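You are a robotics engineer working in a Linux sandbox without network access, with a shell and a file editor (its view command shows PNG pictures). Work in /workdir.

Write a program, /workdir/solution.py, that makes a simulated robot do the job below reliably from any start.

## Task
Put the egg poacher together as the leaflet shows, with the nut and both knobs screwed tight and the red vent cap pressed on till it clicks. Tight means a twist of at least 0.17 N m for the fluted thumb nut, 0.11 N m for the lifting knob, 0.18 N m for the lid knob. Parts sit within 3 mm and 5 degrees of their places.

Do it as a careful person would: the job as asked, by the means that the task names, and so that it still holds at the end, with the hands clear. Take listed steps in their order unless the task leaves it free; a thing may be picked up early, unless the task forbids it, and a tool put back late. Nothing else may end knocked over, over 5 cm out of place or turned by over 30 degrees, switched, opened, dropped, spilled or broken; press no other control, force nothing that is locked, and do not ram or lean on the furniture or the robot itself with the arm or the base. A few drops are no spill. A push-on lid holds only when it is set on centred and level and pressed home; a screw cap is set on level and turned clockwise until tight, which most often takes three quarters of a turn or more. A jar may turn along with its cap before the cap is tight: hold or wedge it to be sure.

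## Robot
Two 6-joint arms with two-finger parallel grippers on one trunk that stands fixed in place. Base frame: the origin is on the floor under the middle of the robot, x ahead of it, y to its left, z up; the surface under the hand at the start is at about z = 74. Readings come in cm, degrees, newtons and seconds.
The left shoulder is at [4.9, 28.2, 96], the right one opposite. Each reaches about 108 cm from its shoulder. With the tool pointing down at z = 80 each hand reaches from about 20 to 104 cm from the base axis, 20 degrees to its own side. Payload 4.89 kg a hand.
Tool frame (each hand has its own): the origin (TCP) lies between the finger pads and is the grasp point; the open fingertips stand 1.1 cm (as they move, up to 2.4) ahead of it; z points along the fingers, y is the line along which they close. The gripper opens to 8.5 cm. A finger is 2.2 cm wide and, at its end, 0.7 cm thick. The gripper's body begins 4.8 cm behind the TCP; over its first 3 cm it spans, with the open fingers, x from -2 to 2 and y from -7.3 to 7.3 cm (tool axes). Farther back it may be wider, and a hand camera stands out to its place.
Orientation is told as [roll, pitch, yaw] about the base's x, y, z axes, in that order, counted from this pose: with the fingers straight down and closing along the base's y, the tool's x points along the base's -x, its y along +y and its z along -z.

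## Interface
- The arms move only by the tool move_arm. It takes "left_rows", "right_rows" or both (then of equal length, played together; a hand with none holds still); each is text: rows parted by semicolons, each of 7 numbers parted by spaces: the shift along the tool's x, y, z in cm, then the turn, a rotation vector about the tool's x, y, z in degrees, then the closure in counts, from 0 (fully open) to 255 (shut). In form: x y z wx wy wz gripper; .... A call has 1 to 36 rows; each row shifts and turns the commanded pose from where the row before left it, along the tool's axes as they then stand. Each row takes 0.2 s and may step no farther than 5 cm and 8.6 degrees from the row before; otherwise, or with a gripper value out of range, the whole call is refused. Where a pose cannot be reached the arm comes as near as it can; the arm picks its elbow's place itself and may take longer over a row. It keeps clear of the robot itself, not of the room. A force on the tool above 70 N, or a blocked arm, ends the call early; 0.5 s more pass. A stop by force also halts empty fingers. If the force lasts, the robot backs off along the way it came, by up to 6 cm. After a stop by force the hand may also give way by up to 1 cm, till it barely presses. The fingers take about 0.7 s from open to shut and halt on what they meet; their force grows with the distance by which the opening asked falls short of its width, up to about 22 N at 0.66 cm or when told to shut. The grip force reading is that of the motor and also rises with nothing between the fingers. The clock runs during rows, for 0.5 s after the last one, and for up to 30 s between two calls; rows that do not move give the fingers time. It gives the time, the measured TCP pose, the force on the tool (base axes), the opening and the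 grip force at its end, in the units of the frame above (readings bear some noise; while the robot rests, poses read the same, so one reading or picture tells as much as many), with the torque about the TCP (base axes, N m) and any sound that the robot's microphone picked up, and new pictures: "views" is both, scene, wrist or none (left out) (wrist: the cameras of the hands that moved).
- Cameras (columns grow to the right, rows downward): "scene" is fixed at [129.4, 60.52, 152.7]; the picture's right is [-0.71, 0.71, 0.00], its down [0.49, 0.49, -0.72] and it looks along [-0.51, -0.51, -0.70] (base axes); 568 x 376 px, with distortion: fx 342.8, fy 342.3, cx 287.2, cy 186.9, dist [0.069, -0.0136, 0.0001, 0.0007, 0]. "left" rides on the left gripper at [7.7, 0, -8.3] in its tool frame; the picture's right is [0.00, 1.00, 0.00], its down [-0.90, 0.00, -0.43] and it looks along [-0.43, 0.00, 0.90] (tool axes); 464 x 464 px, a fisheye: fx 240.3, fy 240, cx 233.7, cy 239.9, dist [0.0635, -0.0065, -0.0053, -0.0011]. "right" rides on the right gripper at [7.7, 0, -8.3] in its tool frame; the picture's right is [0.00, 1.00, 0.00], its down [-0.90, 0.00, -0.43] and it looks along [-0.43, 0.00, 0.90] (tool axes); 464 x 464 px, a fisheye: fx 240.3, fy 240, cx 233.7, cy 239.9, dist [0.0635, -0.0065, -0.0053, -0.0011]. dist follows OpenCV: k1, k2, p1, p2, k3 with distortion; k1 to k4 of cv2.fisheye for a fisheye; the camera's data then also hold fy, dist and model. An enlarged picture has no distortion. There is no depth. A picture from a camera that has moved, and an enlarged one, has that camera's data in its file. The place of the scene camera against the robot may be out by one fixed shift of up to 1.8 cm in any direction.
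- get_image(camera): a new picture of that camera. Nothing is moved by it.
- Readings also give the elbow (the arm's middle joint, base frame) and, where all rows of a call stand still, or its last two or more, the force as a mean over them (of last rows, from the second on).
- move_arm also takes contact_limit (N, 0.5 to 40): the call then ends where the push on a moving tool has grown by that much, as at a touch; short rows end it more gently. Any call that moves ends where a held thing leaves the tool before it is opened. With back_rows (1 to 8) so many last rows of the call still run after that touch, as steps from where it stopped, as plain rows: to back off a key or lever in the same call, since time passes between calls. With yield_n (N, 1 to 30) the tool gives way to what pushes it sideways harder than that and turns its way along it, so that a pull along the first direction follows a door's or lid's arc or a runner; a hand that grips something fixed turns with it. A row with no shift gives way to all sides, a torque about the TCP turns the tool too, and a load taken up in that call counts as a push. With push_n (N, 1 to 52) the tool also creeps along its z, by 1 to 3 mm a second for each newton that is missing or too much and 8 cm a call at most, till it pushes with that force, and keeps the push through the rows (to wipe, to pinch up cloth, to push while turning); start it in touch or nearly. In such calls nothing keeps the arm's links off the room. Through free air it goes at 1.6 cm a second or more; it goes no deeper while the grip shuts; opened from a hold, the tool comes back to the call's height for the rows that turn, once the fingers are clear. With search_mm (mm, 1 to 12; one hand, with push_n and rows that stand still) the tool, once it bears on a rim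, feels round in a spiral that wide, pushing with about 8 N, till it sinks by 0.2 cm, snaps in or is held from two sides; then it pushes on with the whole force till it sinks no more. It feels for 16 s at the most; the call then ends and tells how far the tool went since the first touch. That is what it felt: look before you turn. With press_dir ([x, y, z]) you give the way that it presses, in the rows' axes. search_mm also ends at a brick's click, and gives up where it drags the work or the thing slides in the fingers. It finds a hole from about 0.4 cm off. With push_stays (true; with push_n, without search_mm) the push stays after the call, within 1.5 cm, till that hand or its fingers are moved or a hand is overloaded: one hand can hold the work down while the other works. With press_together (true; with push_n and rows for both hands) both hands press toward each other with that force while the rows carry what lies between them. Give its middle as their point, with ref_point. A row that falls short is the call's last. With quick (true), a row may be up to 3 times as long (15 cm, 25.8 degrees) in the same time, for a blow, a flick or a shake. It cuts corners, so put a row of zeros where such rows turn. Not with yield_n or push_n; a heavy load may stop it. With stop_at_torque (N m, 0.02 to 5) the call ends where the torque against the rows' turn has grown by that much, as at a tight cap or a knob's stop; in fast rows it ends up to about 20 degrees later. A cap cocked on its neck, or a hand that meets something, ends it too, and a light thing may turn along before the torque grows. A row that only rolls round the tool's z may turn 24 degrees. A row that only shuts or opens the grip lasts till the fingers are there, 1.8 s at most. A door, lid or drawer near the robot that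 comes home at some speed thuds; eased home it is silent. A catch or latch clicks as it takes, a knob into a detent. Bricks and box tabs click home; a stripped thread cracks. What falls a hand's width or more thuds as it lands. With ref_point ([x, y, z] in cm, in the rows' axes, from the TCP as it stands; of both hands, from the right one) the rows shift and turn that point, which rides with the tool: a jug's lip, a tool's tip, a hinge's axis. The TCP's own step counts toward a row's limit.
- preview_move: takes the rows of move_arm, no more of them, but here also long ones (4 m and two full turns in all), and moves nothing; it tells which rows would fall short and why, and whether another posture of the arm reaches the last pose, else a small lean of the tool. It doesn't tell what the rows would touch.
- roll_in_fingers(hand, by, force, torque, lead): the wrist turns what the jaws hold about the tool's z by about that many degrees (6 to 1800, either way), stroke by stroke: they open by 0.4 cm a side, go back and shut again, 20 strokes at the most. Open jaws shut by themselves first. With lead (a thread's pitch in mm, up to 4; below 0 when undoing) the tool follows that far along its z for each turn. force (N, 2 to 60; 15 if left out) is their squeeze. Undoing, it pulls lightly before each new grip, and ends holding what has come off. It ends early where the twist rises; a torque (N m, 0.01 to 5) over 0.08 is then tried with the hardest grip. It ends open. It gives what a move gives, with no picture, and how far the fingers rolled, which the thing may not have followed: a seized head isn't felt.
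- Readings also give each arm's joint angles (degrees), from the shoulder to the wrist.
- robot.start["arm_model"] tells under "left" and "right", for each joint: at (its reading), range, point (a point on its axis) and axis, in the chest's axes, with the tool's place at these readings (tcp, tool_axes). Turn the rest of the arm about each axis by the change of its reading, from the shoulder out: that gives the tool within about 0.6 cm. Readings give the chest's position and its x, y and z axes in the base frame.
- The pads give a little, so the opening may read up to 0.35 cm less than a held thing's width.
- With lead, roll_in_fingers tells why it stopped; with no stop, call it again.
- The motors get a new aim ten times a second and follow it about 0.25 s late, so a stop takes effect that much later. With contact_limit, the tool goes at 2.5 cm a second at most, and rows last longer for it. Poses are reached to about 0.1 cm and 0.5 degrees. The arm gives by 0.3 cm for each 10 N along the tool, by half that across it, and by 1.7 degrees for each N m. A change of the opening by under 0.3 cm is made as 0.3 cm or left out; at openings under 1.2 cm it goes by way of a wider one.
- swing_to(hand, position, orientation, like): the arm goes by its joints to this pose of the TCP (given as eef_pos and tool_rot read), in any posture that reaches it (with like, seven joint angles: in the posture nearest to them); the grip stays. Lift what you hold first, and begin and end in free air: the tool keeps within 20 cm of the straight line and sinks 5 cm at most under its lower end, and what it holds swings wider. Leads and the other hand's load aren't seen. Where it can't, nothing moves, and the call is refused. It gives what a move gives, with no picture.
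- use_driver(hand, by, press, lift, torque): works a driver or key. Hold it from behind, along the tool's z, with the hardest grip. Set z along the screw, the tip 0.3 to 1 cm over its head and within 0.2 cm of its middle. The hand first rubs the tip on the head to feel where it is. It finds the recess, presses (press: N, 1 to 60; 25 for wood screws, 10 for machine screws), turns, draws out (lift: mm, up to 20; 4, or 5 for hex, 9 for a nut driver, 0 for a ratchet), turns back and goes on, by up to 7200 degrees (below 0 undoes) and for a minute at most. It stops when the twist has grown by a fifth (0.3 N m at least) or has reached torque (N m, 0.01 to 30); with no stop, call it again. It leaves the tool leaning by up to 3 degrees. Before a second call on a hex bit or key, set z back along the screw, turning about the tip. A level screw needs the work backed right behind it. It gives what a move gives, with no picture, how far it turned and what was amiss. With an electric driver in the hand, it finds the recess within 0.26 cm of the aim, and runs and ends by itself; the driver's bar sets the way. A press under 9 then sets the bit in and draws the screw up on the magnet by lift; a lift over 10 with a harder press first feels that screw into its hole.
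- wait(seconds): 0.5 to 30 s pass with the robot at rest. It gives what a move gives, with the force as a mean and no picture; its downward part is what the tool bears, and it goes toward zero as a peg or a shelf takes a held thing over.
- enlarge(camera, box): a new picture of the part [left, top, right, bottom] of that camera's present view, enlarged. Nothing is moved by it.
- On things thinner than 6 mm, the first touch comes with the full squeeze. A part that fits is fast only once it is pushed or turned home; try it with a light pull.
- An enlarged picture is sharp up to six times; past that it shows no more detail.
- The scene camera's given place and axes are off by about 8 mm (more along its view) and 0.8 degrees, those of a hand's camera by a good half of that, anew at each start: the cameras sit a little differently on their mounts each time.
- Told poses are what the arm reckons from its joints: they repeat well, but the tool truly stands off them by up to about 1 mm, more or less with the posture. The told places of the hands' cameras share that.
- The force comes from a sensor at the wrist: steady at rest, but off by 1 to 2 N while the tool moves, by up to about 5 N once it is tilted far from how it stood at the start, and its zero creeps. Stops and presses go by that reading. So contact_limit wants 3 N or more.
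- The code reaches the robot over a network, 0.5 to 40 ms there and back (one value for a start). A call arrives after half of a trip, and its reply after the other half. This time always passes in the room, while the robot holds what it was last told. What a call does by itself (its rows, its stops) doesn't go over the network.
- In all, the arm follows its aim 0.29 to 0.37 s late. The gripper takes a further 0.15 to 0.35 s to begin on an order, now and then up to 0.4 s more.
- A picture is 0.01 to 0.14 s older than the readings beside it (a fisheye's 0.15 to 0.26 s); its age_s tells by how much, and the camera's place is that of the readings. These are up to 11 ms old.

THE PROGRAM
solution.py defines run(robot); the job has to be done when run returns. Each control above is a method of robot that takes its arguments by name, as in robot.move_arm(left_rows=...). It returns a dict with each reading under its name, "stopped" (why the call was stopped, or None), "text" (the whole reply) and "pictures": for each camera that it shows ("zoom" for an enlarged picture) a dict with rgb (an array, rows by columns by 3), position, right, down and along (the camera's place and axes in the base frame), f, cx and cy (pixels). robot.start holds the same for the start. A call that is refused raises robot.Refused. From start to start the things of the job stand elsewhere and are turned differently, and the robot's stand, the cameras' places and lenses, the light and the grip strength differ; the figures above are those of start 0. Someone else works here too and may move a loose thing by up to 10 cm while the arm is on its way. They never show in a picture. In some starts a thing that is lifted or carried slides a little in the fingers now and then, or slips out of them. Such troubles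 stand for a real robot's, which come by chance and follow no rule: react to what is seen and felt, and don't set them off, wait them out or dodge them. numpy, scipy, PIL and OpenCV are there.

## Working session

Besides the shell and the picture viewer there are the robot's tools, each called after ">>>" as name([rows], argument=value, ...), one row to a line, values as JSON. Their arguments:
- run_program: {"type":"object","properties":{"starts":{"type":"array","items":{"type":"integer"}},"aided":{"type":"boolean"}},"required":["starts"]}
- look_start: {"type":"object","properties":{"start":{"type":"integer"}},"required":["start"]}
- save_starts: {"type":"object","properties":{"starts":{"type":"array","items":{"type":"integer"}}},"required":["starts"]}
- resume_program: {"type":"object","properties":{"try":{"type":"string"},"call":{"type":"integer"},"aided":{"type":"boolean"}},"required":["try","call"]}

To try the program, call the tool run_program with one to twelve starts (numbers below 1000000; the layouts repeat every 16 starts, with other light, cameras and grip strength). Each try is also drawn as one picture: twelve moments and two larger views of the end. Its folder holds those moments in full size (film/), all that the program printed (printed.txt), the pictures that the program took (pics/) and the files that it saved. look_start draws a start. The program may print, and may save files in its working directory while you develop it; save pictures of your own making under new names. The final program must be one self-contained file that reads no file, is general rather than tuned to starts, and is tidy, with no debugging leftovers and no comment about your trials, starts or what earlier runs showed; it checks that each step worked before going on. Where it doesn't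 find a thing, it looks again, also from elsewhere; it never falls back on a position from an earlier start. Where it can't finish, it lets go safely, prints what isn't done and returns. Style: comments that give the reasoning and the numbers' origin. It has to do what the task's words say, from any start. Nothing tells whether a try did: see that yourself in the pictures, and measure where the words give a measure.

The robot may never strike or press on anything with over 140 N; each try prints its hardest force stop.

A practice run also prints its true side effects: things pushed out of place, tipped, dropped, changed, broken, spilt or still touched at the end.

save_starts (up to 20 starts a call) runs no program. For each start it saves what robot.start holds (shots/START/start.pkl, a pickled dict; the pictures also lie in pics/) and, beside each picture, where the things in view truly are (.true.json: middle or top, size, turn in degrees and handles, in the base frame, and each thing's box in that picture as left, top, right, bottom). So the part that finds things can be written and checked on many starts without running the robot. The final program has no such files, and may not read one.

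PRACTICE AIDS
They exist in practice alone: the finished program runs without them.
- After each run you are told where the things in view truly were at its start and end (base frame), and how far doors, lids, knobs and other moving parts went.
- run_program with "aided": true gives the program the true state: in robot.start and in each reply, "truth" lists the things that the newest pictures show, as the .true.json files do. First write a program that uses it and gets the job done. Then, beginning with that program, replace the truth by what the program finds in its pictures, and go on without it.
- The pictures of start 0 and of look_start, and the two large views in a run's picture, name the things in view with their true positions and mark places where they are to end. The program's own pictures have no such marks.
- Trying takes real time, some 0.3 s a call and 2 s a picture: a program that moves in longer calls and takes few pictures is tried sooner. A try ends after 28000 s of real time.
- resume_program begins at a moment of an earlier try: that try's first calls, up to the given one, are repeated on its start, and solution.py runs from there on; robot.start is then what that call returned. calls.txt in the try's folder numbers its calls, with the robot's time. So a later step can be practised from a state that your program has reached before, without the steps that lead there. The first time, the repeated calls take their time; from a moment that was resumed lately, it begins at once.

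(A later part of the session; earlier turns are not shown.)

>>> run_program(starts=[58,60,61,62,63,64,65,66,67,68,69,70])

```text
start 58: the program ran to its end; ended at 1746 s after 798 calls; force stops 0; side effects: none; picture: runs/028_start58/film.png
truly, at the start (base frame, cm): poacher pan middle [75.4, 2.2, 77.5], turned 86.0 degrees; pan handle middle [82.3, 28.0, 74.8], turned 88.0 degrees; three-armed trivet middle [55.5, 49.5, 76.9], turned 25.0 degrees; cup plate middle [57.8, -33.0, 74.9], turned 88.0 degrees; poaching cup middle [61.5, 11.4, 76.4], turned 165.0 degrees; poaching cup middle [101.4, 21.4, 76.4], turned 67.0 degrees; poaching cup middle [47.0, 33.3, 76.4], turned -28.0 degrees; poaching cup middle [62.8, 31.5, 76.4], turned 92.0 degrees; poacher lid middle [88.4, -25.2, 77.4], turned 167.0 degrees; finger guard middle [95.6, 0.1, 74.6], turned -89.0 degrees; fluted thumb nut middle [74.2, 32.6, 75.2], turned 108.0 degrees; lifting knob middle [91.5, 18.6, 75.2], turned 132.0 degrees; lid knob middle [70.8, -34.2, 75.5], turned 93.0 degrees; vent cap middle [74.8, 23.3, 74.8], turned -15.0 degrees; leaflet middle [44.1, 4.0, 87.3], turned 90.0 degrees
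truly, at the end (base frame, cm): poacher pan middle [75.4, 2.3, 77.5], turned 86.0 degrees; pan handle middle [76.5, 18.3, 79.4], turned 86.0 degrees; cup plate middle [75.2, -0.5, 78.6], turned 86.0 degrees; poaching cup middle [79.3, 2.9, 77.8], turned 40.0 degrees; poaching cup middle [71.8, 3.4, 77.8], turned 132.0 degrees; poaching cup middle [71.3, -3.9, 77.8], turned -141.0 degrees; poaching cup middle [78.7, -4.5, 77.8], turned -49.0 degrees; poacher lid middle [75.3, -0.6, 83.7], turned 86.0 degrees; finger guard middle [75.3, -0.7, 85.8], turned -113.0 degrees; fluted thumb nut middle [76.1, 13.1, 81.4], turned 45.0 degrees; lifting knob middle [75.2, -0.5, 80.8], turned 176.0 degrees; lid knob middle [75.3, -0.6, 87.9], turned 115.0 degrees; vent cap middle [81.3, -1.0, 84.2], turned -48.0 degrees
Trying again, since there is no free way.
Trying again, since the finger guard is not where it was.
Trying again, since the cup is not where it was.
Trying again, since the lid has slid in the fingers.
The egg poacher is put together.

start 60: the program ran to its end; ended at 1452 s after 781 calls; force stops 0; side effects: none; picture: runs/028_start60/film.png
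truly, at the start (base frame, cm): poacher pan middle [74.0, -2.2, 77.5], turned 90.0 degrees; pan handle middle [89.4, 17.2, 74.8], turned -167.0 degrees; three-armed trivet middle [53.1, 47.3, 76.9], turned -12.0 degrees; cup plate middle [55.9, -47.6, 74.9], turned 62.0 degrees; poaching cup middle [60.7, 9.5, 76.4], turned 150.0 degrees; poaching cup middle [51.9, 29.4, 76.4], turned 105.0 degrees; poaching cup middle [69.3, 33.4, 76.4], turned 171.0 degrees; poaching cup middle [79.0, 47.5, 76.4], turned 42.0 degrees; poacher lid middle [92.4, -28.6, 77.4], turned -173.0 degrees; finger guard middle [70.0, -24.5, 74.6], turned 109.0 degrees; fluted thumb nut middle [71.3, 15.6, 75.2], turned 142.0 degrees; lifting knob middle [89.2, 26.3, 75.2], turned -25.0 degrees; lid knob middle [83.8, -46.2, 75.5], turned -49.0 degrees; vent cap middle [94.8, -9.3, 74.8], turned 104.0 degrees; leaflet middle [44.1, -1.0, 87.3], turned 90.0 degrees
truly, at the end (base frame, cm): poacher pan middle [74.0, -2.1, 77.5], turned 89.0 degrees; pan handle middle [74.1, 13.9, 79.4], turned 90.0 degrees; three-armed trivet middle [74.9, -3.3, 77.4], turned -30.0 degrees; cup plate middle [74.0, -5.0, 78.6], turned 90.0 degrees; poaching cup middle [70.3, -1.3, 77.8], turned 134.0 degrees; poaching cup middle [77.7, -1.3, 77.8], turned 44.0 degrees; poaching cup middle [70.3, -8.5, 77.8], turned -136.0 degrees; poaching cup middle [77.7, -8.7, 77.8], turned -46.0 degrees; poacher lid middle [74.1, -4.9, 83.7], turned 89.0 degrees; finger guard middle [74.2, -4.9, 85.8], turned 125.0 degrees; fluted thumb nut middle [74.1, 8.6, 81.4], turned -88.0 degrees; lifting knob middle [73.9, -5.0, 80.8], turned 1.0 degrees; lid knob middle [74.1, -4.9, 87.9], turned -10.0 degrees; vent cap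 middle [80.1, -5.0, 84.2], turned 118.0 degrees
Trying again, since the hand met something.
Trying again, since the lid has slid in the fingers.
Trying again, since the lid knob is not where it was.
The egg poacher is put together.

start 61: the program ran to its end; ended at 2638 s after 1465 calls; force stops 0; side effects: none; picture: runs/028_start61/film.png
truly, at the start (base frame, cm): poacher pan middle [65.0, -1.3, 77.5], turned 86.0 degrees; pan handle middle [95.8, 19.2, 74.8], turned 3.0 degrees; three-armed trivet middle [54.9, 39.8, 76.9], turned 90.0 degrees; cup plate middle [44.0, -38.7, 74.9], turned 83.0 degrees; poaching cup middle [81.9, 7.3, 76.4], turned -112.0 degrees; poaching cup middle [63.3, 20.7, 76.4], turned -8.0 degrees; poaching cup middle [75.3, 20.1, 76.4], turned -150.0 degrees; poaching cup middle [64.0, 53.6, 76.4], turned 15.0 degrees; poacher lid middle [72.5, -29.5, 77.4], turned -30.0 degrees; finger guard middle [58.9, -23.7, 74.6], turned 72.0 degrees; fluted thumb nut middle [81.0, 34.5, 75.2], turned -113.0 degrees; lifting knob middle [73.9, 31.8, 75.2], turned -169.0 degrees; lid knob middle [70.4, -51.1, 75.5], turned -177.0 degrees; vent cap middle [53.9, 16.3, 74.8], turned 44.0 degrees; leaflet middle [40.6, -1.3, 87.3], turned 92.0 degrees
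truly, at the end (base frame, cm): poacher pan middle [64.8, -1.1, 77.5], turned 84.0 degrees; pan handle middle [66.4, 14.9, 79.4], turned 84.0 degrees; three-armed trivet middle [65.7, -2.3, 77.4], turned -36.0 degrees; cup plate middle [64.6, -3.9, 78.6], turned 84.0 degrees; poaching cup middle [60.5, -7.2, 77.8], turned -141.0 degrees; poaching cup middle [67.8, -7.9, 77.8], turned -51.0 degrees; poaching cup middle [61.4, 0.0, 77.8], turned 129.0 degrees; poaching cup middle [68.5, -0.7, 77.8], turned 39.0 degrees; poacher lid middle [64.7, -3.9, 83.7], turned 85.0 degrees; finger guard middle [64.7, -4.0, 85.8], turned 92.0 degrees; fluted thumb nut middle [65.9, 9.6, 81.4], turned -155.0 degrees; lifting knob middle [64.5, -4.0, 80.8], turned -124.0 degrees; lid knob middle [64.7, -3.9, 87.9], turned -139.0 degrees; vent cap middle [70.7, -4.5, 84.2], turned -5.0 degrees
Trying again, since the nut does not get tight.
Trying again, since the nut does not get tight.
Trying again, since the trivet has slid in the fingers.
The egg poacher is put together.

start 62: the program ran to its end; ended at 1023 s after 518 calls; force stops 0; side effects: none; picture: runs/028_start62/film.png
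truly, at the start (base frame, cm): poacher pan middle [67.2, -4.6, 77.5], turned 91.0 degrees; pan handle middle [85.8, 1.5, 74.8], turned -77.0 degrees; three-armed trivet middle [37.7, 32.0, 76.9], turned 4.0 degrees; cup plate middle [43.9, -44.5, 74.9], turned -146.0 degrees; poaching cup middle [52.0, 6.1, 76.4], turned 169.0 degrees; poaching cup middle [52.3, 32.9, 76.4], turned -105.0 degrees; poaching cup middle [73.3, 17.3, 76.4], turned -88.0 degrees; poaching cup middle [81.1, 45.8, 76.4], turned -70.0 degrees; poacher lid middle [76.5, -38.7, 77.4], turned -168.0 degrees; finger guard middle [50.0, -6.5, 74.6], turned -161.0 degrees; fluted thumb nut middle [60.0, 40.8, 75.2], turned 67.0 degrees; lifting knob middle [61.1, 23.5, 75.2], turned 26.0 degrees; lid knob middle [65.3, -57.6, 75.5], turned -107.0 degrees; vent cap middle [56.0, 16.0, 74.8], turned -112.0 degrees; leaflet middle [34.3, -3.3, 87.3], turned 90.0 degrees
truly, at the end (base frame, cm): poacher pan middle [67.2, -4.6, 77.5], turned 91.0 degrees; pan handle middle [66.7, 11.4, 79.4], turned 92.0 degrees; three-armed trivet middle [68.2, -5.6, 77.4], turned -29.0 degrees; cup plate middle [67.3, -7.4, 78.6], turned -88.0 degrees; poaching cup middle [63.5, -3.8, 77.8], turned 137.0 degrees; poaching cup middle [63.8, -11.2, 77.8], turned -133.0 degrees; poaching cup middle [71.1, -10.9, 77.8], turned -43.0 degrees; poaching cup middle [70.9, -3.6, 77.8], turned 47.0 degrees; poacher lid middle [67.4, -7.5, 83.7], turned 90.0 degrees; finger guard middle [67.4, -7.5, 85.8], turned -176.0 degrees; fluted thumb nut middle [66.9, 6.2, 81.4], turned 41.0 degrees; lifting knob middle [67.2, -7.4, 80.8], turned 52.0 degrees; lid knob middle [67.4, -7.5, 87.9], turned -70.0 degrees; vent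 cap middle [73.4, -7.5, 84.2], turned -142.0 degrees; churn paddle middle [50.0, 79.0, 75.5], turned 115.0 degrees
The egg poacher is put together.

start 63: the program ran to its end; ended at 1183 s after 584 calls; force stops 0; side effects: none; picture: runs/028_start63/film.png
truly, at the start (base frame, cm): poacher pan middle [79.0, -2.2, 77.5], turned 90.0 degrees; pan handle middle [97.0, -4.9, 74.8], turned -102.0 degrees; three-armed trivet middle [53.1, 40.7, 76.9], turned -118.0 degrees; cup plate middle [53.3, -35.4, 74.9], turned 2.0 degrees; poaching cup middle [66.9, 7.6, 76.4], turned 164.0 degrees; poaching cup middle [101.5, 14.1, 76.4], turned 81.0 degrees; poaching cup middle [78.8, 29.5, 76.4], turned 118.0 degrees; poaching cup middle [97.5, 26.0, 76.4], turned 115.0 degrees; poacher lid middle [92.7, -29.8, 77.4], turned -170.0 degrees; finger guard middle [71.8, -27.0, 74.6], turned 128.0 degrees; fluted thumb nut middle [99.5, 42.8, 75.2], turned 20.0 degrees; lifting knob middle [72.6, 37.5, 75.2], turned -145.0 degrees; lid knob middle [69.9, -42.3, 75.5], turned -144.0 degrees; vent cap middle [82.8, 21.8, 74.8], turned -8.0 degrees; leaflet middle [50.7, -1.4, 87.3], turned 90.0 degrees
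truly, at the end (base frame, cm): poacher pan middle [79.0, -2.1, 77.5], turned 90.0 degrees; pan handle middle [79.1, 13.9, 79.4], turned 90.0 degrees; three-armed trivet middle [79.9, -6.7, 77.4], turned -150.0 degrees; cup plate middle [79.0, -5.0, 78.6], turned -1.0 degrees; poaching cup middle [82.8, -1.3, 77.8], turned 44.0 degrees; poaching cup middle [75.3, -1.1, 77.8], turned 134.0 degrees; poaching cup middle [75.3, -8.5, 77.8], turned -135.0 degrees; poaching cup middle [82.6, -8.6, 77.8], turned -46.0 degrees; poacher lid middle [79.1, -4.9, 83.7], turned 89.0 degrees; finger guard middle [79.2, -4.9, 85.8], turned 141.0 degrees; fluted thumb nut middle [79.1, 8.7, 81.4], turned 5.0 degrees; lifting knob middle [79.0, -5.0, 80.8], turned -113.0 degrees; lid knob middle [79.1, -4.9, 87.9], turned -121.0 degrees; vent cap middle [85.1, -5.0, 84.2], turned 171.0 degrees
The egg poacher is put together.

start 64: the program ran to its end; ended at 1568 s after 793 calls; force stops 0; side effects: none; picture: runs/028_start64/film.png
truly, at the start (base frame, cm): poacher pan middle [79.6, 0.1, 77.5], turned 95.0 degrees; pan handle middle [99.6, 29.5, 74.8], turned 104.0 degrees; three-armed trivet middle [54.4, 38.7, 76.9], turned -8.0 degrees; cup plate middle [54.9, -39.3, 74.9], turned -82.0 degrees; poaching cup middle [63.6, -4.1, 76.4], turned -2.0 degrees; poaching cup middle [82.0, 24.0, 76.4], turned -59.0 degrees; poaching cup middle [75.7, 37.6, 76.4], turned 1.0 degrees; poaching cup middle [91.2, 49.1, 76.4], turned -158.0 degrees; poacher lid middle [97.4, -27.1, 77.4], turned -101.0 degrees; finger guard middle [68.6, -19.4, 74.6], turned -118.0 degrees; fluted thumb nut middle [73.6, 17.3, 75.2], turned 156.0 degrees; lifting knob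 middle [100.4, 10.5, 75.2], turned -27.0 degrees; lid knob middle [81.4, -26.5, 75.5], turned -168.0 degrees; vent cap middle [71.9, 24.3, 74.8], turned 58.0 degrees; leaflet middle [49.1, -1.0, 87.3], turned 90.0 degrees
truly, at the end (base frame, cm): poacher pan middle [79.6, 0.1, 77.5], turned 95.0 degrees; pan handle middle [78.2, 16.1, 79.4], turned 95.0 degrees; cup plate middle [79.9, -2.8, 78.6], turned -85.0 degrees; poaching cup middle [83.9, -6.1, 77.8], turned -41.0 degrees; poaching cup middle [76.6, -6.8, 77.8], turned -131.0 degrees; poaching cup middle [83.3, 1.3, 77.8], turned 50.0 degrees; poaching cup middle [75.9, 0.5, 77.8], turned 143.0 degrees; poacher lid middle [79.8, -2.6, 83.7], turned 95.0 degrees; finger guard middle [79.7, -2.6, 85.8], turned -114.0 degrees; fluted thumb nut middle [78.7, 10.9, 81.4], turned 131.0 degrees; lifting knob middle [79.9, -2.8, 80.8], turned -23.0 degrees; lid knob middle [79.8, -2.6, 87.9], turned -151.0 degrees; vent cap middle [85.8, -2.1, 84.2], turned 54.0 degrees
Trying again, since the handle has slid in the fingers.
Trying again, since the lid has slid in the fingers.
Trying again, since the vent cap has slid in the fingers.
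The egg poacher is put together.

start 65: the program ran to its end; ended at 1369 s after 694 calls; force stops 0; side effects: none; picture: runs/028_start65/film.png
truly, at the start (base frame, cm): poacher pan middle [69.0, 2.8, 77.5], turned 90.0 degrees; pan handle middle [82.5, 28.3, 74.8], turned -26.0 degrees; three-armed trivet middle [40.6, 35.6, 76.9], turned 91.0 degrees; cup plate middle [53.3, -34.4, 74.9], turned -77.0 degrees; poaching cup middle [66.1, 19.5, 76.4], turned -180.0 degrees; poaching cup middle [63.5, 32.4, 76.4], turned -81.0 degrees; poaching cup middle [71.1, 48.9, 76.4], turned -65.0 degrees; poaching cup middle [52.1, 52.3, 76.4], turned 41.0 degrees; poacher lid middle [83.3, -25.4, 77.4], turned -49.0 degrees; finger guard middle [59.7, -16.2, 74.6], turned 89.0 degrees; fluted thumb nut middle [88.3, 13.0, 75.2], turned 138.0 degrees; lifting knob middle [82.5, 40.1, 75.2], turned -172.0 degrees; lid knob middle [71.1, -45.3, 75.5], turned -76.0 degrees; vent cap middle [72.3, 37.1, 74.8], turned 174.0 degrees; leaflet middle [40.4, 2.5, 87.3], turned 92.0 degrees
truly, at the end (base frame, cm): poacher pan middle [69.0, 2.9, 77.5], turned 90.0 degrees; pan handle middle [69.0, 18.9, 79.4], turned 90.0 degrees; three-armed trivet middle [67.0, 0.2, 77.4], turned 90.0 degrees; cup plate middle [69.0, 0.1, 78.6], turned -90.0 degrees; poaching cup middle [65.3, 3.7, 77.8], turned 135.0 degrees; poaching cup middle [65.3, -3.5, 77.8], turned -134.0 degrees; poaching cup middle [72.6, 3.7, 77.8], turned 45.0 degrees; poaching cup middle [72.7, -3.6, 77.8], turned -45.0 degrees; poacher lid middle [68.9, 0.0, 83.7], turned 90.0 degrees; finger guard middle [68.9, 0.1, 85.8], turned 103.0 degrees; fluted thumb nut middle [69.0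, 13.6, 81.4], turned 125.0 degrees; lifting knob middle [68.9, 0.2, 80.8], turned -119.0 degrees; lid knob middle [68.9, 0.0, 87.9], turned -20.0 degrees; vent cap middle [74.9, 0.0, 84.2], turned 173.0 degrees
Trying again, since the cup has slipped out of the fingers.
Trying again, since the lid needs another grip.
Trying again, since the lid needs another grip.
Trying again, since the lid has slid in the fingers.
Trying again, since the lid knob has slid in the fingers.
The egg poacher is put together.

start 66: the program ran to its end; ended at 207 s after 103 calls; force stops 0; side effects: none; picture: runs/028_start66/film.png
truly, at the start (base frame, cm): poacher pan middle [84.0, -7.2, 77.5], turned 90.0 degrees; pan handle middle [93.3, 18.4, 74.8], turned 81.0 degrees; three-armed trivet middle [59.8, 34.4, 76.9], turned 36.0 degrees; cup plate middle [59.8, -49.6, 74.9], turned 2.0 degrees; poaching cup middle [71.8, 3.7, 76.4], turned 169.0 degrees; poaching cup middle [107.1, 12.6, 76.4], turned 153.0 degrees; poaching cup middle [80.5, 23.6, 76.4], turned -163.0 degrees; poaching cup middle [85.8, 45.6, 76.4], turned 56.0 degrees; poacher lid middle [94.7, -38.0, 77.4], turned -104.0 degrees; finger guard middle [71.8, -30.0, 74.6], turned 153.0 degrees; fluted thumb nut middle [79.7, 12.6, 75.2], turned -29.0 degrees; lifting knob middle [68.6, 15.5, 75.2], turned -127.0 degrees; lid knob middle [78.4, -42.4, 75.5], turned 12.0 degrees; vent cap middle [97.0, -7.1, 74.8], turned 41.0 degrees; leaflet middle [54.8, -3.1, 87.3], turned 91.0 degrees
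truly, at the end (base frame, cm): poacher pan middle [84.0, -7.2, 77.5], turned 90.0 degrees; pan handle middle [85.9, 11.5, 74.8], turned 84.0 degrees; three-armed trivet middle [59.8, 34.4, 76.9], turned 36.0 degrees; cup plate middle [59.8, -49.6, 74.9], turned 2.0 degrees; poaching cup middle [71.8, 3.7, 76.4], turned 169.0 degrees; poaching cup middle [107.1, 12.6, 76.4], turned 153.0 degrees; poaching cup middle [80.5, 23.6, 76.4], turned -163.0 degrees; poaching cup middle [85.8, 45.6, 76.4], turned 56.0 degrees; poacher lid middle [94.7, -38.0, 77.4], turned -104.0 degrees; finger guard middle [71.8, -30.0, 74.6], turned 153.0 degrees; fluted thumb nut middle [79.7, 12.6, 75.2], turned -29.0 degrees; lifting knob middle [68.6, 15.5, 75.2], turned -127.0 degrees; lid knob middle [78.4, -42.4, 75.5], turned 12.0 degrees; vent cap middle [97.0, -7.1, 74.8], turned 41.0 degrees
Trying again, since the handle has slipped out of the fingers.
Trying again, since no way was found to move the handle.
Trying again, since no way was found to move the handle.
Trying again, since no way was found to move the handle.
Trying again, since no way was found to move the handle.
Trying again, since no way was found to move the handle.
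Trying again, since no way was found to move the handle.
Trying again, since no way was found to move the handle.
Trying again, since no way was found to move the handle.
Trying again, since no way was found to move the handle.
Trying again, since no way was found to move the handle.
Trying again, since no way was found to move the handle.
Trying again, since no way was found to move the handle.
Trying again, since no way was found to move the handle.
Stopped, since the handle could not be fitted. Not done: handle, nut, trivet, plate, lifting knob, cup, cup, cup, cup, lid, finger guard, lid knob, vent cap

start 67: the program crashed; ended at 765 s after 390 calls; force stops 0; side effects: po cup3 is still touched; picture: runs/028_start67/film.png
truly, at the start (base frame, cm): poacher pan middle [74.0, -2.2, 77.5], turned 90.0 degrees; pan handle middle [74.6, 22.2, 74.8], turned -96.0 degrees; three-armed trivet middle [49.5, 37.1, 76.9], turned 50.0 degrees; cup plate middle [48.9, -39.0, 74.9], turned 92.0 degrees; poaching cup middle [61.2, 9.0, 76.4], turned 149.0 degrees; poaching cup middle [82.0, 23.2, 76.4], turned -179.0 degrees; poaching cup middle [99.5, 22.3, 76.4], turned -179.0 degrees; poaching cup middle [62.8, 20.3, 76.4], turned -166.0 degrees; poacher lid middle [85.1, -31.3, 77.4], turned -9.0 degrees; finger guard middle [66.3, -23.8, 74.6], turned 58.0 degrees; fluted thumb nut middle [81.4, 16.1, 75.2], turned -133.0 degrees; lifting knob middle [87.3, 7.2, 75.2], turned 140.0 degrees; lid knob middle [80.6, -49.0, 75.5], turned 111.0 degrees; vent cap middle [91.7, 8.3, 74.8], turned -4.0 degrees; leaflet middle [44.1, -1.0, 87.3], turned 90.0 degrees
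truly, at the end (base frame, cm): poacher pan middle [74.1, -2.1, 77.5], turned 89.0 degrees; pan handle middle [74.2, 14.0, 79.4], turned 90.0 degrees; three-armed trivet middle [75.0, -3.2, 77.4], turned -30.0 degrees; cup plate middle [74.0, -4.9, 78.6], turned 90.0 degrees; poaching cup middle [77.8, -1.2, 77.8], turned 44.0 degrees; poaching cup middle [70.4, -1.2, 77.8], turned 134.0 degrees; poaching cup middle [85.1, 26.5, 76.4], turned 169.0 degrees; poaching cup middle [70.4, -8.6, 77.8], turned -136.0 degrees; poacher lid middle [85.1, -31.3, 77.4], turned -9.0 degrees; finger guard middle [66.3, -23.8, 74.6], turned 58.0 degrees; fluted thumb nut middle [74.2, 8.7, 81.4], turned -92.0 degrees; lifting knob middle [74.0, -4.9, 80.8], turned -178.0 degrees; lid knob middle [80.6, -49.0, 75.5], turned 111.0 degrees; vent cap middle [91.7, 8.3, 74.8], turned -4.0 degrees
Traceback (most recent call last):
  File "solution.py", line 2616, in run
    else: _run(robot)
          ~~~~^^^^^^^
  File "solution.py", line 2495, in run
    fitter.assemble()
    ~~~~~~~~~~~~~~~^^
  File "solution.py", line 2477, in assemble
    self.install(step)
    ~~~~~~~~~~~~^^^^^^
  File "solution.py", line 2599, in do_step
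    return _do(W,step)
  File "solution.py", line 2560, in g
    try: r=f(self,*a,**k)
           ~^^^^^^^^^^^^^
  File "solution.py", line 2343, in install
    hand, place = self.fetch(step.kind, self.goal_of(step))
                  ~~~~~~~~~~^^^^^^^^^^^^^^^^^^^^^^^^^^^^^^^
  File "solution.py", line 2560, in g
    try: r=f(self,*a,**k)
           ~^^^^^^^^^^^^^
  File "solution.py", line 2141, in fetch
    self.put_down(move.hand, move.goal)
    ~~~~~~~~~~~~~^^^^^^^^^^^^^^^^^^^^^^
  File "solution.py", line 2560, in g
    try: r=f(self,*a,**k)
           ~^^^^^^^^^^^^^
  File "solution.py", line 2009, in put_down
    part.lost = not self.touch_down(hand, pose) or doubted or tilt_of(pose) > 1
                    ~~~~~~~~~~~~~~~^^^^^^^^^^^^
  File "solution.py", line 1998, in touch_down
    left = self.lower(hand, pose, 1.5)
  File "solution.py", line 2564, in g
    if after: say(after(self,r,*a,**k),f'({time.time()-t0:.0f}s)')
                  ~~~~~^^^^^^^^^^^^^^^
  File "solution.py", line 2582, in <lambda>
    wrapm(Fitter,'lower',after=lambda W,r,h,*a:f'LOWERED {h.part.kind.name} left {r:.2f} push {h.push:.1f}')
                                                                                               ^^^^^^
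  File "solution.py", line 1139, in push
    return self.force[2] - self.tare[2]
                           ~~~~~~~~~^^^
TypeError: 'NoneType' object is not subscriptable

start 68: the program ran to its end; ended at 1723 s after 929 calls; force stops 0; side effects: none; picture: runs/028_start68/film.png
truly, at the start (base frame, cm): poacher pan middle [69.0, 7.8, 77.5], turned 90.0 degrees; pan handle middle [80.1, 32.7, 74.8], turned 71.0 degrees; three-armed trivet middle [44.6, 50.2, 76.9], turned 155.0 degrees; cup plate middle [42.7, -29.6, 74.9], turned -124.0 degrees; poaching cup middle [58.8, 26.3, 76.4], turned 134.0 degrees; poaching cup middle [69.1, 25.6, 76.4], turned 92.0 degrees; poaching cup middle [60.8, 41.1, 76.4], turned -98.0 degrees; poaching cup middle [74.4, 49.0, 76.4], turned 25.0 degrees; poacher lid middle [72.5, -19.5, 77.4], turned -30.0 degrees; finger guard middle [62.7, -10.5, 74.6], turned 63.0 degrees; fluted thumb nut middle [88.2, 9.7, 75.2], turned 10.0 degrees; lifting knob middle [66.6, 54.1, 75.2], turned 76.0 degrees; lid knob middle [69.6, -37.5, 75.5], turned -137.0 degrees; vent cap middle [88.5, 0.3, 74.8], turned -129.0 degrees; leaflet middle [40.8, 7.3, 87.3], turned 90.0 degrees
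truly, at the end (base frame, cm): poacher pan middle [68.8, 7.6, 77.5], turned 89.0 degrees; pan handle middle [68.9, 23.7, 79.4], turned 89.0 degrees; three-armed trivet middle [66.8, 4.8, 77.4], turned 91.0 degrees; cup plate middle [68.8, 4.8, 78.6], turned -89.0 degrees; poaching cup middle [72.4, 8.4, 77.8], turned 46.0 degrees; poaching cup middle [65.2, 0.9, 77.8], turned -134.0 degrees; poaching cup middle [65.1, 8.4, 77.8], turned 136.0 degrees; poaching cup middle [72.6, 1.1, 77.8], turned -44.0 degrees; poacher lid middle [68.9, 4.8, 83.7], turned 90.0 degrees; finger guard middle [68.8, 4.8, 85.8], turned 78.0 degrees; fluted thumb nut middle [68.9, 18.4, 81.4], turned -8.0 degrees; lifting knob middle [68.8, 4.8, 80.8], turned 66.0 degrees; lid knob middle [68.9, 4.8, 87.9], turned -96.0 degrees; vent cap middle [74.9, 4.8, 84.2], turned -129.0 degrees
Trying again, since the nut does not get tight.
The egg poacher is put together.

start 69: the program ran to its end; ended at 2850 s after 1467 calls; force stops 0; side effects: none; picture: runs/028_start69/film.png
truly, at the start (base frame, cm): poacher pan middle [79.0, 2.8, 77.5], turned 90.0 degrees; pan handle middle [90.4, 13.4, 74.8], turned 95.0 degrees; three-armed trivet middle [52.8, 40.3, 76.9], turned 168.0 degrees; cup plate middle [52.8, -33.6, 74.9], turned 90.0 degrees; poaching cup middle [66.4, 18.2, 76.4], turned 168.0 degrees; poaching cup middle [81.8, 21.9, 76.4], turned 8.0 degrees; poaching cup middle [79.6, 49.9, 76.4], turned -145.0 degrees; poaching cup middle [100.4, 29.3, 76.4], turned 51.0 degrees; poacher lid middle [86.5, -25.7, 77.4], turned -30.0 degrees; finger guard middle [64.4, -15.2, 74.6], turned 85.0 degrees; fluted thumb nut middle [101.0, 44.1, 75.2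], turned -48.0 degrees; lifting knob middle [84.0, 34.0, 75.2], turned -161.0 degrees; lid knob middle [78.0, -47.0, 75.5], turned 80.0 degrees; vent cap middle [64.7, 4.3, 74.8], turned -38.0 degrees; leaflet middle [49.1, 4.0, 87.3], turned 90.0 degrees
truly, at the end (base frame, cm): poacher pan middle [78.8, 3.0, 77.5], turned 89.0 degrees; pan handle middle [79.0, 19.0, 79.4], turned 89.0 degrees; three-armed trivet middle [76.7, 0.2, 77.4], turned 90.0 degrees; cup plate middle [78.7, 0.2, 78.6], turned 89.0 degrees; poaching cup middle [82.2, -3.5, 77.8], turned -45.0 degrees; poaching cup middle [82.4, 3.7, 77.8], turned 44.0 degrees; poaching cup middle [75.0, 3.8, 77.8], turned 133.0 degrees; poaching cup middle [74.9, -3.4, 77.8], turned -136.0 degrees; poacher lid middle [78.7, 0.0, 83.7], turned 89.0 degrees; finger guard middle [78.7, 0.0, 85.8], turned 82.0 degrees; fluted thumb nut middle [78.9, 13.7, 81.4], turned -146.0 degrees; lifting knob middle [78.6, 0.2, 80.8], turned -116.0 degrees; lid knob middle [78.7, 0.0, 87.9], turned 120.0 degrees; vent cap middle [84.7, -0.1, 84.2], turned -39.0 degrees
Trying again, since the nut has slipped out of the fingers.
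Trying again, since the nut is not where it was.
Trying again, since the nut does not get tight.
Trying again, since the nut does not get tight.
Trying again, since the trivet has slid in the fingers.
Trying again, since the trivet has slipped out of the fingers.
Trying again, since the lifting knob has slid in the fingers.
Trying again, since the cup has slipped out of the fingers.
Trying again, since the cup has slipped out of the fingers.
The egg poacher is put together.

start 70: the program ran to its end; ended at 1155 s after 564 calls; force stops 0; side effects: none; picture: runs/028_start70/film.png
truly, at the start (base frame, cm): poacher pan middle [76.2, -7.1, 77.5], turned 94.0 degrees; pan handle middle [78.9, 17.1, 74.8], turned -77.0 degrees; three-armed trivet middle [60.2, 42.8, 76.9], turned -159.0 degrees; cup plate middle [55.1, -43.0, 74.9], turned 122.0 degrees; poaching cup middle [62.0, 4.0, 76.4], turned 160.0 degrees; poaching cup middle [93.0, 23.8, 76.4], turned 44.0 degrees; poaching cup middle [64.2, 18.7, 76.4], turned -134.0 degrees; poaching cup middle [90.4, 45.8, 76.4], turned 178.0 degrees; poacher lid middle [84.6, -33.2, 77.4], turned 1.0 degrees; finger guard middle [60.6, -13.1, 74.6], turned 92.0 degrees; fluted thumb nut middle [55.5, 22.1, 75.2], turned -32.0 degrees; lifting knob middle [84.6, 37.9, 75.2], turned -179.0 degrees; lid knob middle [78.6, -49.9, 75.5], turned 25.0 degrees; vent cap middle [98.9, -6.4, 74.8], turned -90.0 degrees; leaflet middle [46.0, -5.9, 87.3], turned 90.0 degrees
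truly, at the end (base frame, cm): poacher pan middle [76.2, -7.0, 77.5], turned 94.0 degrees; pan handle middle [74.9, 9.0, 79.4], turned 95.0 degrees; three-armed trivet middle [77.5, -11.6, 77.4], turned -146.0 degrees; cup plate middle [76.4, -9.8, 78.6], turned -176.0 degrees; poaching cup middle [80.3, -13.2, 77.8], turned -41.0 degrees; poaching cup middle [79.9, -5.9, 77.8], turned 49.0 degrees; poaching cup middle [73.0, -13.7, 77.8], turned -131.0 degrees; poaching cup middle [72.5, -6.4, 77.8], turned 138.0 degrees; poacher lid middle [76.4, -9.8, 83.7], turned 95.0 degrees; finger guard middle [76.4, -9.8, 85.8], turned 97.0 degrees; fluted thumb nut middle [75.4, 3.7, 81.4], turned -50.0 degrees; lifting knob middle [76.4, -9.9, 80.8], turned 168.0 degrees; lid knob middle [76.4, -9.8, 87.9], turned 56.0 degrees; vent cap middle [82.4, -9.3, 84.2], turned -94.0 degrees; churn paddle middle [60.0, 79.0, 75.5], turned 115.0 degrees
The egg poacher is put together.
```

```bash
cd /workdir && grep -v "enlarge\|get_image" runs/028_start66/log.txt | awk '/^SURVEY/{on=1} on' | head -70 | cut -c1-230
```

```text
SURVEY table 73.93 leaflet(64.40 -3.00 73.93 y1.0 t0.0); cup(80.60 23.57 73.93 y-162.9 t0.0); plate(59.96 -49.41 73.93 y2.2 t0.0); cup(85.82 45.45 73.93 y55.5 t0.0); vent cap(97.10 -7.14 73.93 y-0.0 t0.0); lid(94.78 -37.89 73.93 y
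STEP 0 handle call 77 t 102.9
TAKE handle (92.34 10.66 73.93 y81.3 t0.0) left lean 6 cost 0.2 width 2.45 fits True
  #78 t121.0 move_arm11  l p[93.2 16.3 81.71] r[0.0 6.3 81.4] F[0.4 0.8 -0.2] T[-0.14 0.07 -0.01] op4.08 
see seize handle (92.19 10.65 73.93 y81.0 t0.0) moved [-0.04 0.15 0.00 0.00 0.00 -0.36] share 0.93
    ev (92.19 10.65 73.93 y81.0 t0.0) 338 0.97
  #80 t122.4 move_arm3  l p[93.1 16.07 80.72] r[-0.3 5.9 80.9] F[0.6 0.3 -0.4] T[-0.05 0.09 -0.02] op4.08 
  #81 t124.7 move_arm8 {'contact_limit': 6.0} l p[92.99 15.74 76.7] r[-0.3 5.9 80.9] F[0.6 0.2 0.3] T[-0.03 0.09 -0.02] op4.08 
  #82 t127.0 move_arm5  l p[92.99 15.75 76.72] r[0.0 6.3 80.9] F[0.0 0.4 0.6] T[-0.03 0.01 0.0] op2.45 
see seize handle (92.23 10.58 73.93 y80.8 t0.0) moved [-0.06 -0.06 0.00 0.00 0.00 -0.18] share 0.89
  #84 t129.2 move_arm7  l p[93.07 16.23 81.69] r[0.0 6.4 80.9] F[0.9 0.7 -1.5] T[-0.15 0.15 -0.04] op2.45 
hold vs grip [-0.11 0.08 0.01 0.01 0.30 -0.09] bias [-0.01 -0.00 0.04 -0.00 0.25 -0.01] share 0.89 (18s)
  #85 t131.4 move_arm16  l p[81.59 7.3 88.01] r[-0.3 6.2 89.0] F[0.5 0.3 -0.2] T[-0.04 0.09 -0.03] op0.0 stopped in row 9 (left hand): the held thing left the tool; the commanded pose is now the measured one
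TROUBLE in insert : the handle has slipped out of the fingers
FIND handle
  #86 t136.3 move_arm21  l p[75.91 12.34 95.64] r[0.0 0.2 -22.7] F[0.9 0.7 -0.2] T[-0.1 0.13 -0.02] op8.53 
CLUES [85.8 12.8 74.7]2.5:0.60 [84.3 13.7 77.5]2.5:0.60 [73.5  8.  74.7]2.5:0.35 [73.6  8.7 77. ]2.5:0.35 [75.9 21.8 74.7]2.5:0.26 [ 84.1 -10.1  75.2]9.0:0.20 [ 84.1 -10.1  78.7]9.0:0.20 [ 84.1 -10.1  81.7]9.0:0.20 [81.7  9.9 74.7
hint (85.01 3.68 74.00 y83.7 t2.9) 1.45 (9s)
hint (81.88 8.74 81.13 y83.3 t51.7) 1.18 (8s)
hint (73.00 1.36 73.50 y98.7 t47.3) 0.58 (6s)
hint (69.63 4.64 71.42 y64.2 t44.8) 0.53 (5s)
hint (71.90 14.50 83.86 y38.4 t49.1) 0.45 (3s)
hint (75.21 -12.05 75.00 y58.8 t33.2) 0.56 (4s)
hint (78.29 -11.12 75.53 y71.6 t32.8) 0.46 (5s)
hint (81.12 -20.68 77.37 y49.1 t40.3) 0.20 (4s)
hint (85.30 3.62 73.60 y83.8 t0.4) 1.14 (6s)
EXAMINE (85.01 3.68 74.00 y83.7 t2.9)
  #97 t159.4 move_arm8  l p[81.03 12.56 92.97] r[-0.3 -0.1 -13.4] F[0.0 -0.1 -0.1] T[-0.01 0.01 -0.02] op8.53 
  #99 t164.0 move_arm19  l p[84.79 6.55 92.94] r[0.1 -0.1 76.8] F[0.4 -0.1 -0.4] T[0.0 0.08 -0.02] op8.53 
  #101 t171.6 move_arm34  l p[89.2 15.01 92.95] r[0.1 0.3 -132.9] F[0.0 -0.3 0.0] T[0.03 -0.01 -0.02] op8.53 
    ev (85.07 3.64 73.97 y83.8 t0.5) 1362 0.92
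    ev (85.08 3.64 73.94 y83.8 t0.3) 1368 0.92
    ev (85.13 3.64 73.99 y83.7 t2.3) 1180 0.88
    ev (85.05 3.65 73.95 y83.8 t1.4) 1376 0.92
    ev (85.08 3.64 73.94 y83.8 t0.3) 1368 0.92
see examine handle (85.07 3.65 73.93 y83.7 t0.0) moved [0.00 -0.03 0.00 0.00 0.00 -0.07] share 0.96
    ev (85.07 3.65 73.93 y83.7 t0.0) 1146 0.98
EXAMINED True (85.07 3.65 73.93 y83.7 t0.0) fallen False (20s)
FOUND (85.07 3.65 73.93 y83.7 t0.0) (75s)
STEP 0 handle call 102 t 171.6
TROUBLE in stand : no way was found to move the handle
STEP 0 handle call 102 t 171.6
TROUBLE in stand : no way was found to move the handle
STEP 0 handle call 102 t 171.6
TROUBLE in stand : no way was found to move the handle
STEP 0 handle call 102 t 171.6
TROUBLE in stand : no way was found to move the handle
STEP 0 handle call 102 t 171.6
TROUBLE in stand : no way was found to move the handle
STEP 0 handle call 102 t 171.6
TROUBLE in stand : no way was found to move the handle
STEP 0 handle call 102 t 171.6
TROUBLE in stand : no way was found to move the handle
STEP 0 handle call 102 t 171.6
TROUBLE in stand : no way was found to move the handle
STEP 0 handle call 102 t 171.6
TROUBLE in stand : no way was found to move the handle
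STEP 0 handle call 102 t 171.6
TROUBLE in stand : no way was found to move the handle
STEP 0 handle call 102 t 171.6
TROUBLE in stand : no way was found to move the handle
STEP 0 handle call 102 t 171.6
TROUBLE in stand : no way was found to move the handle
STEP 0 handle call 102 t 171.6
TROUBLE in stand : no way was found to move the handle
CLEAR
  #103 t207.3 move_arm25  l p[47.98 57.93 112.04] r[0.0 0.0 0.1] F[0.2 0.2 -1.1] T[-0.03 0.01 -0.02] op8.53 
```

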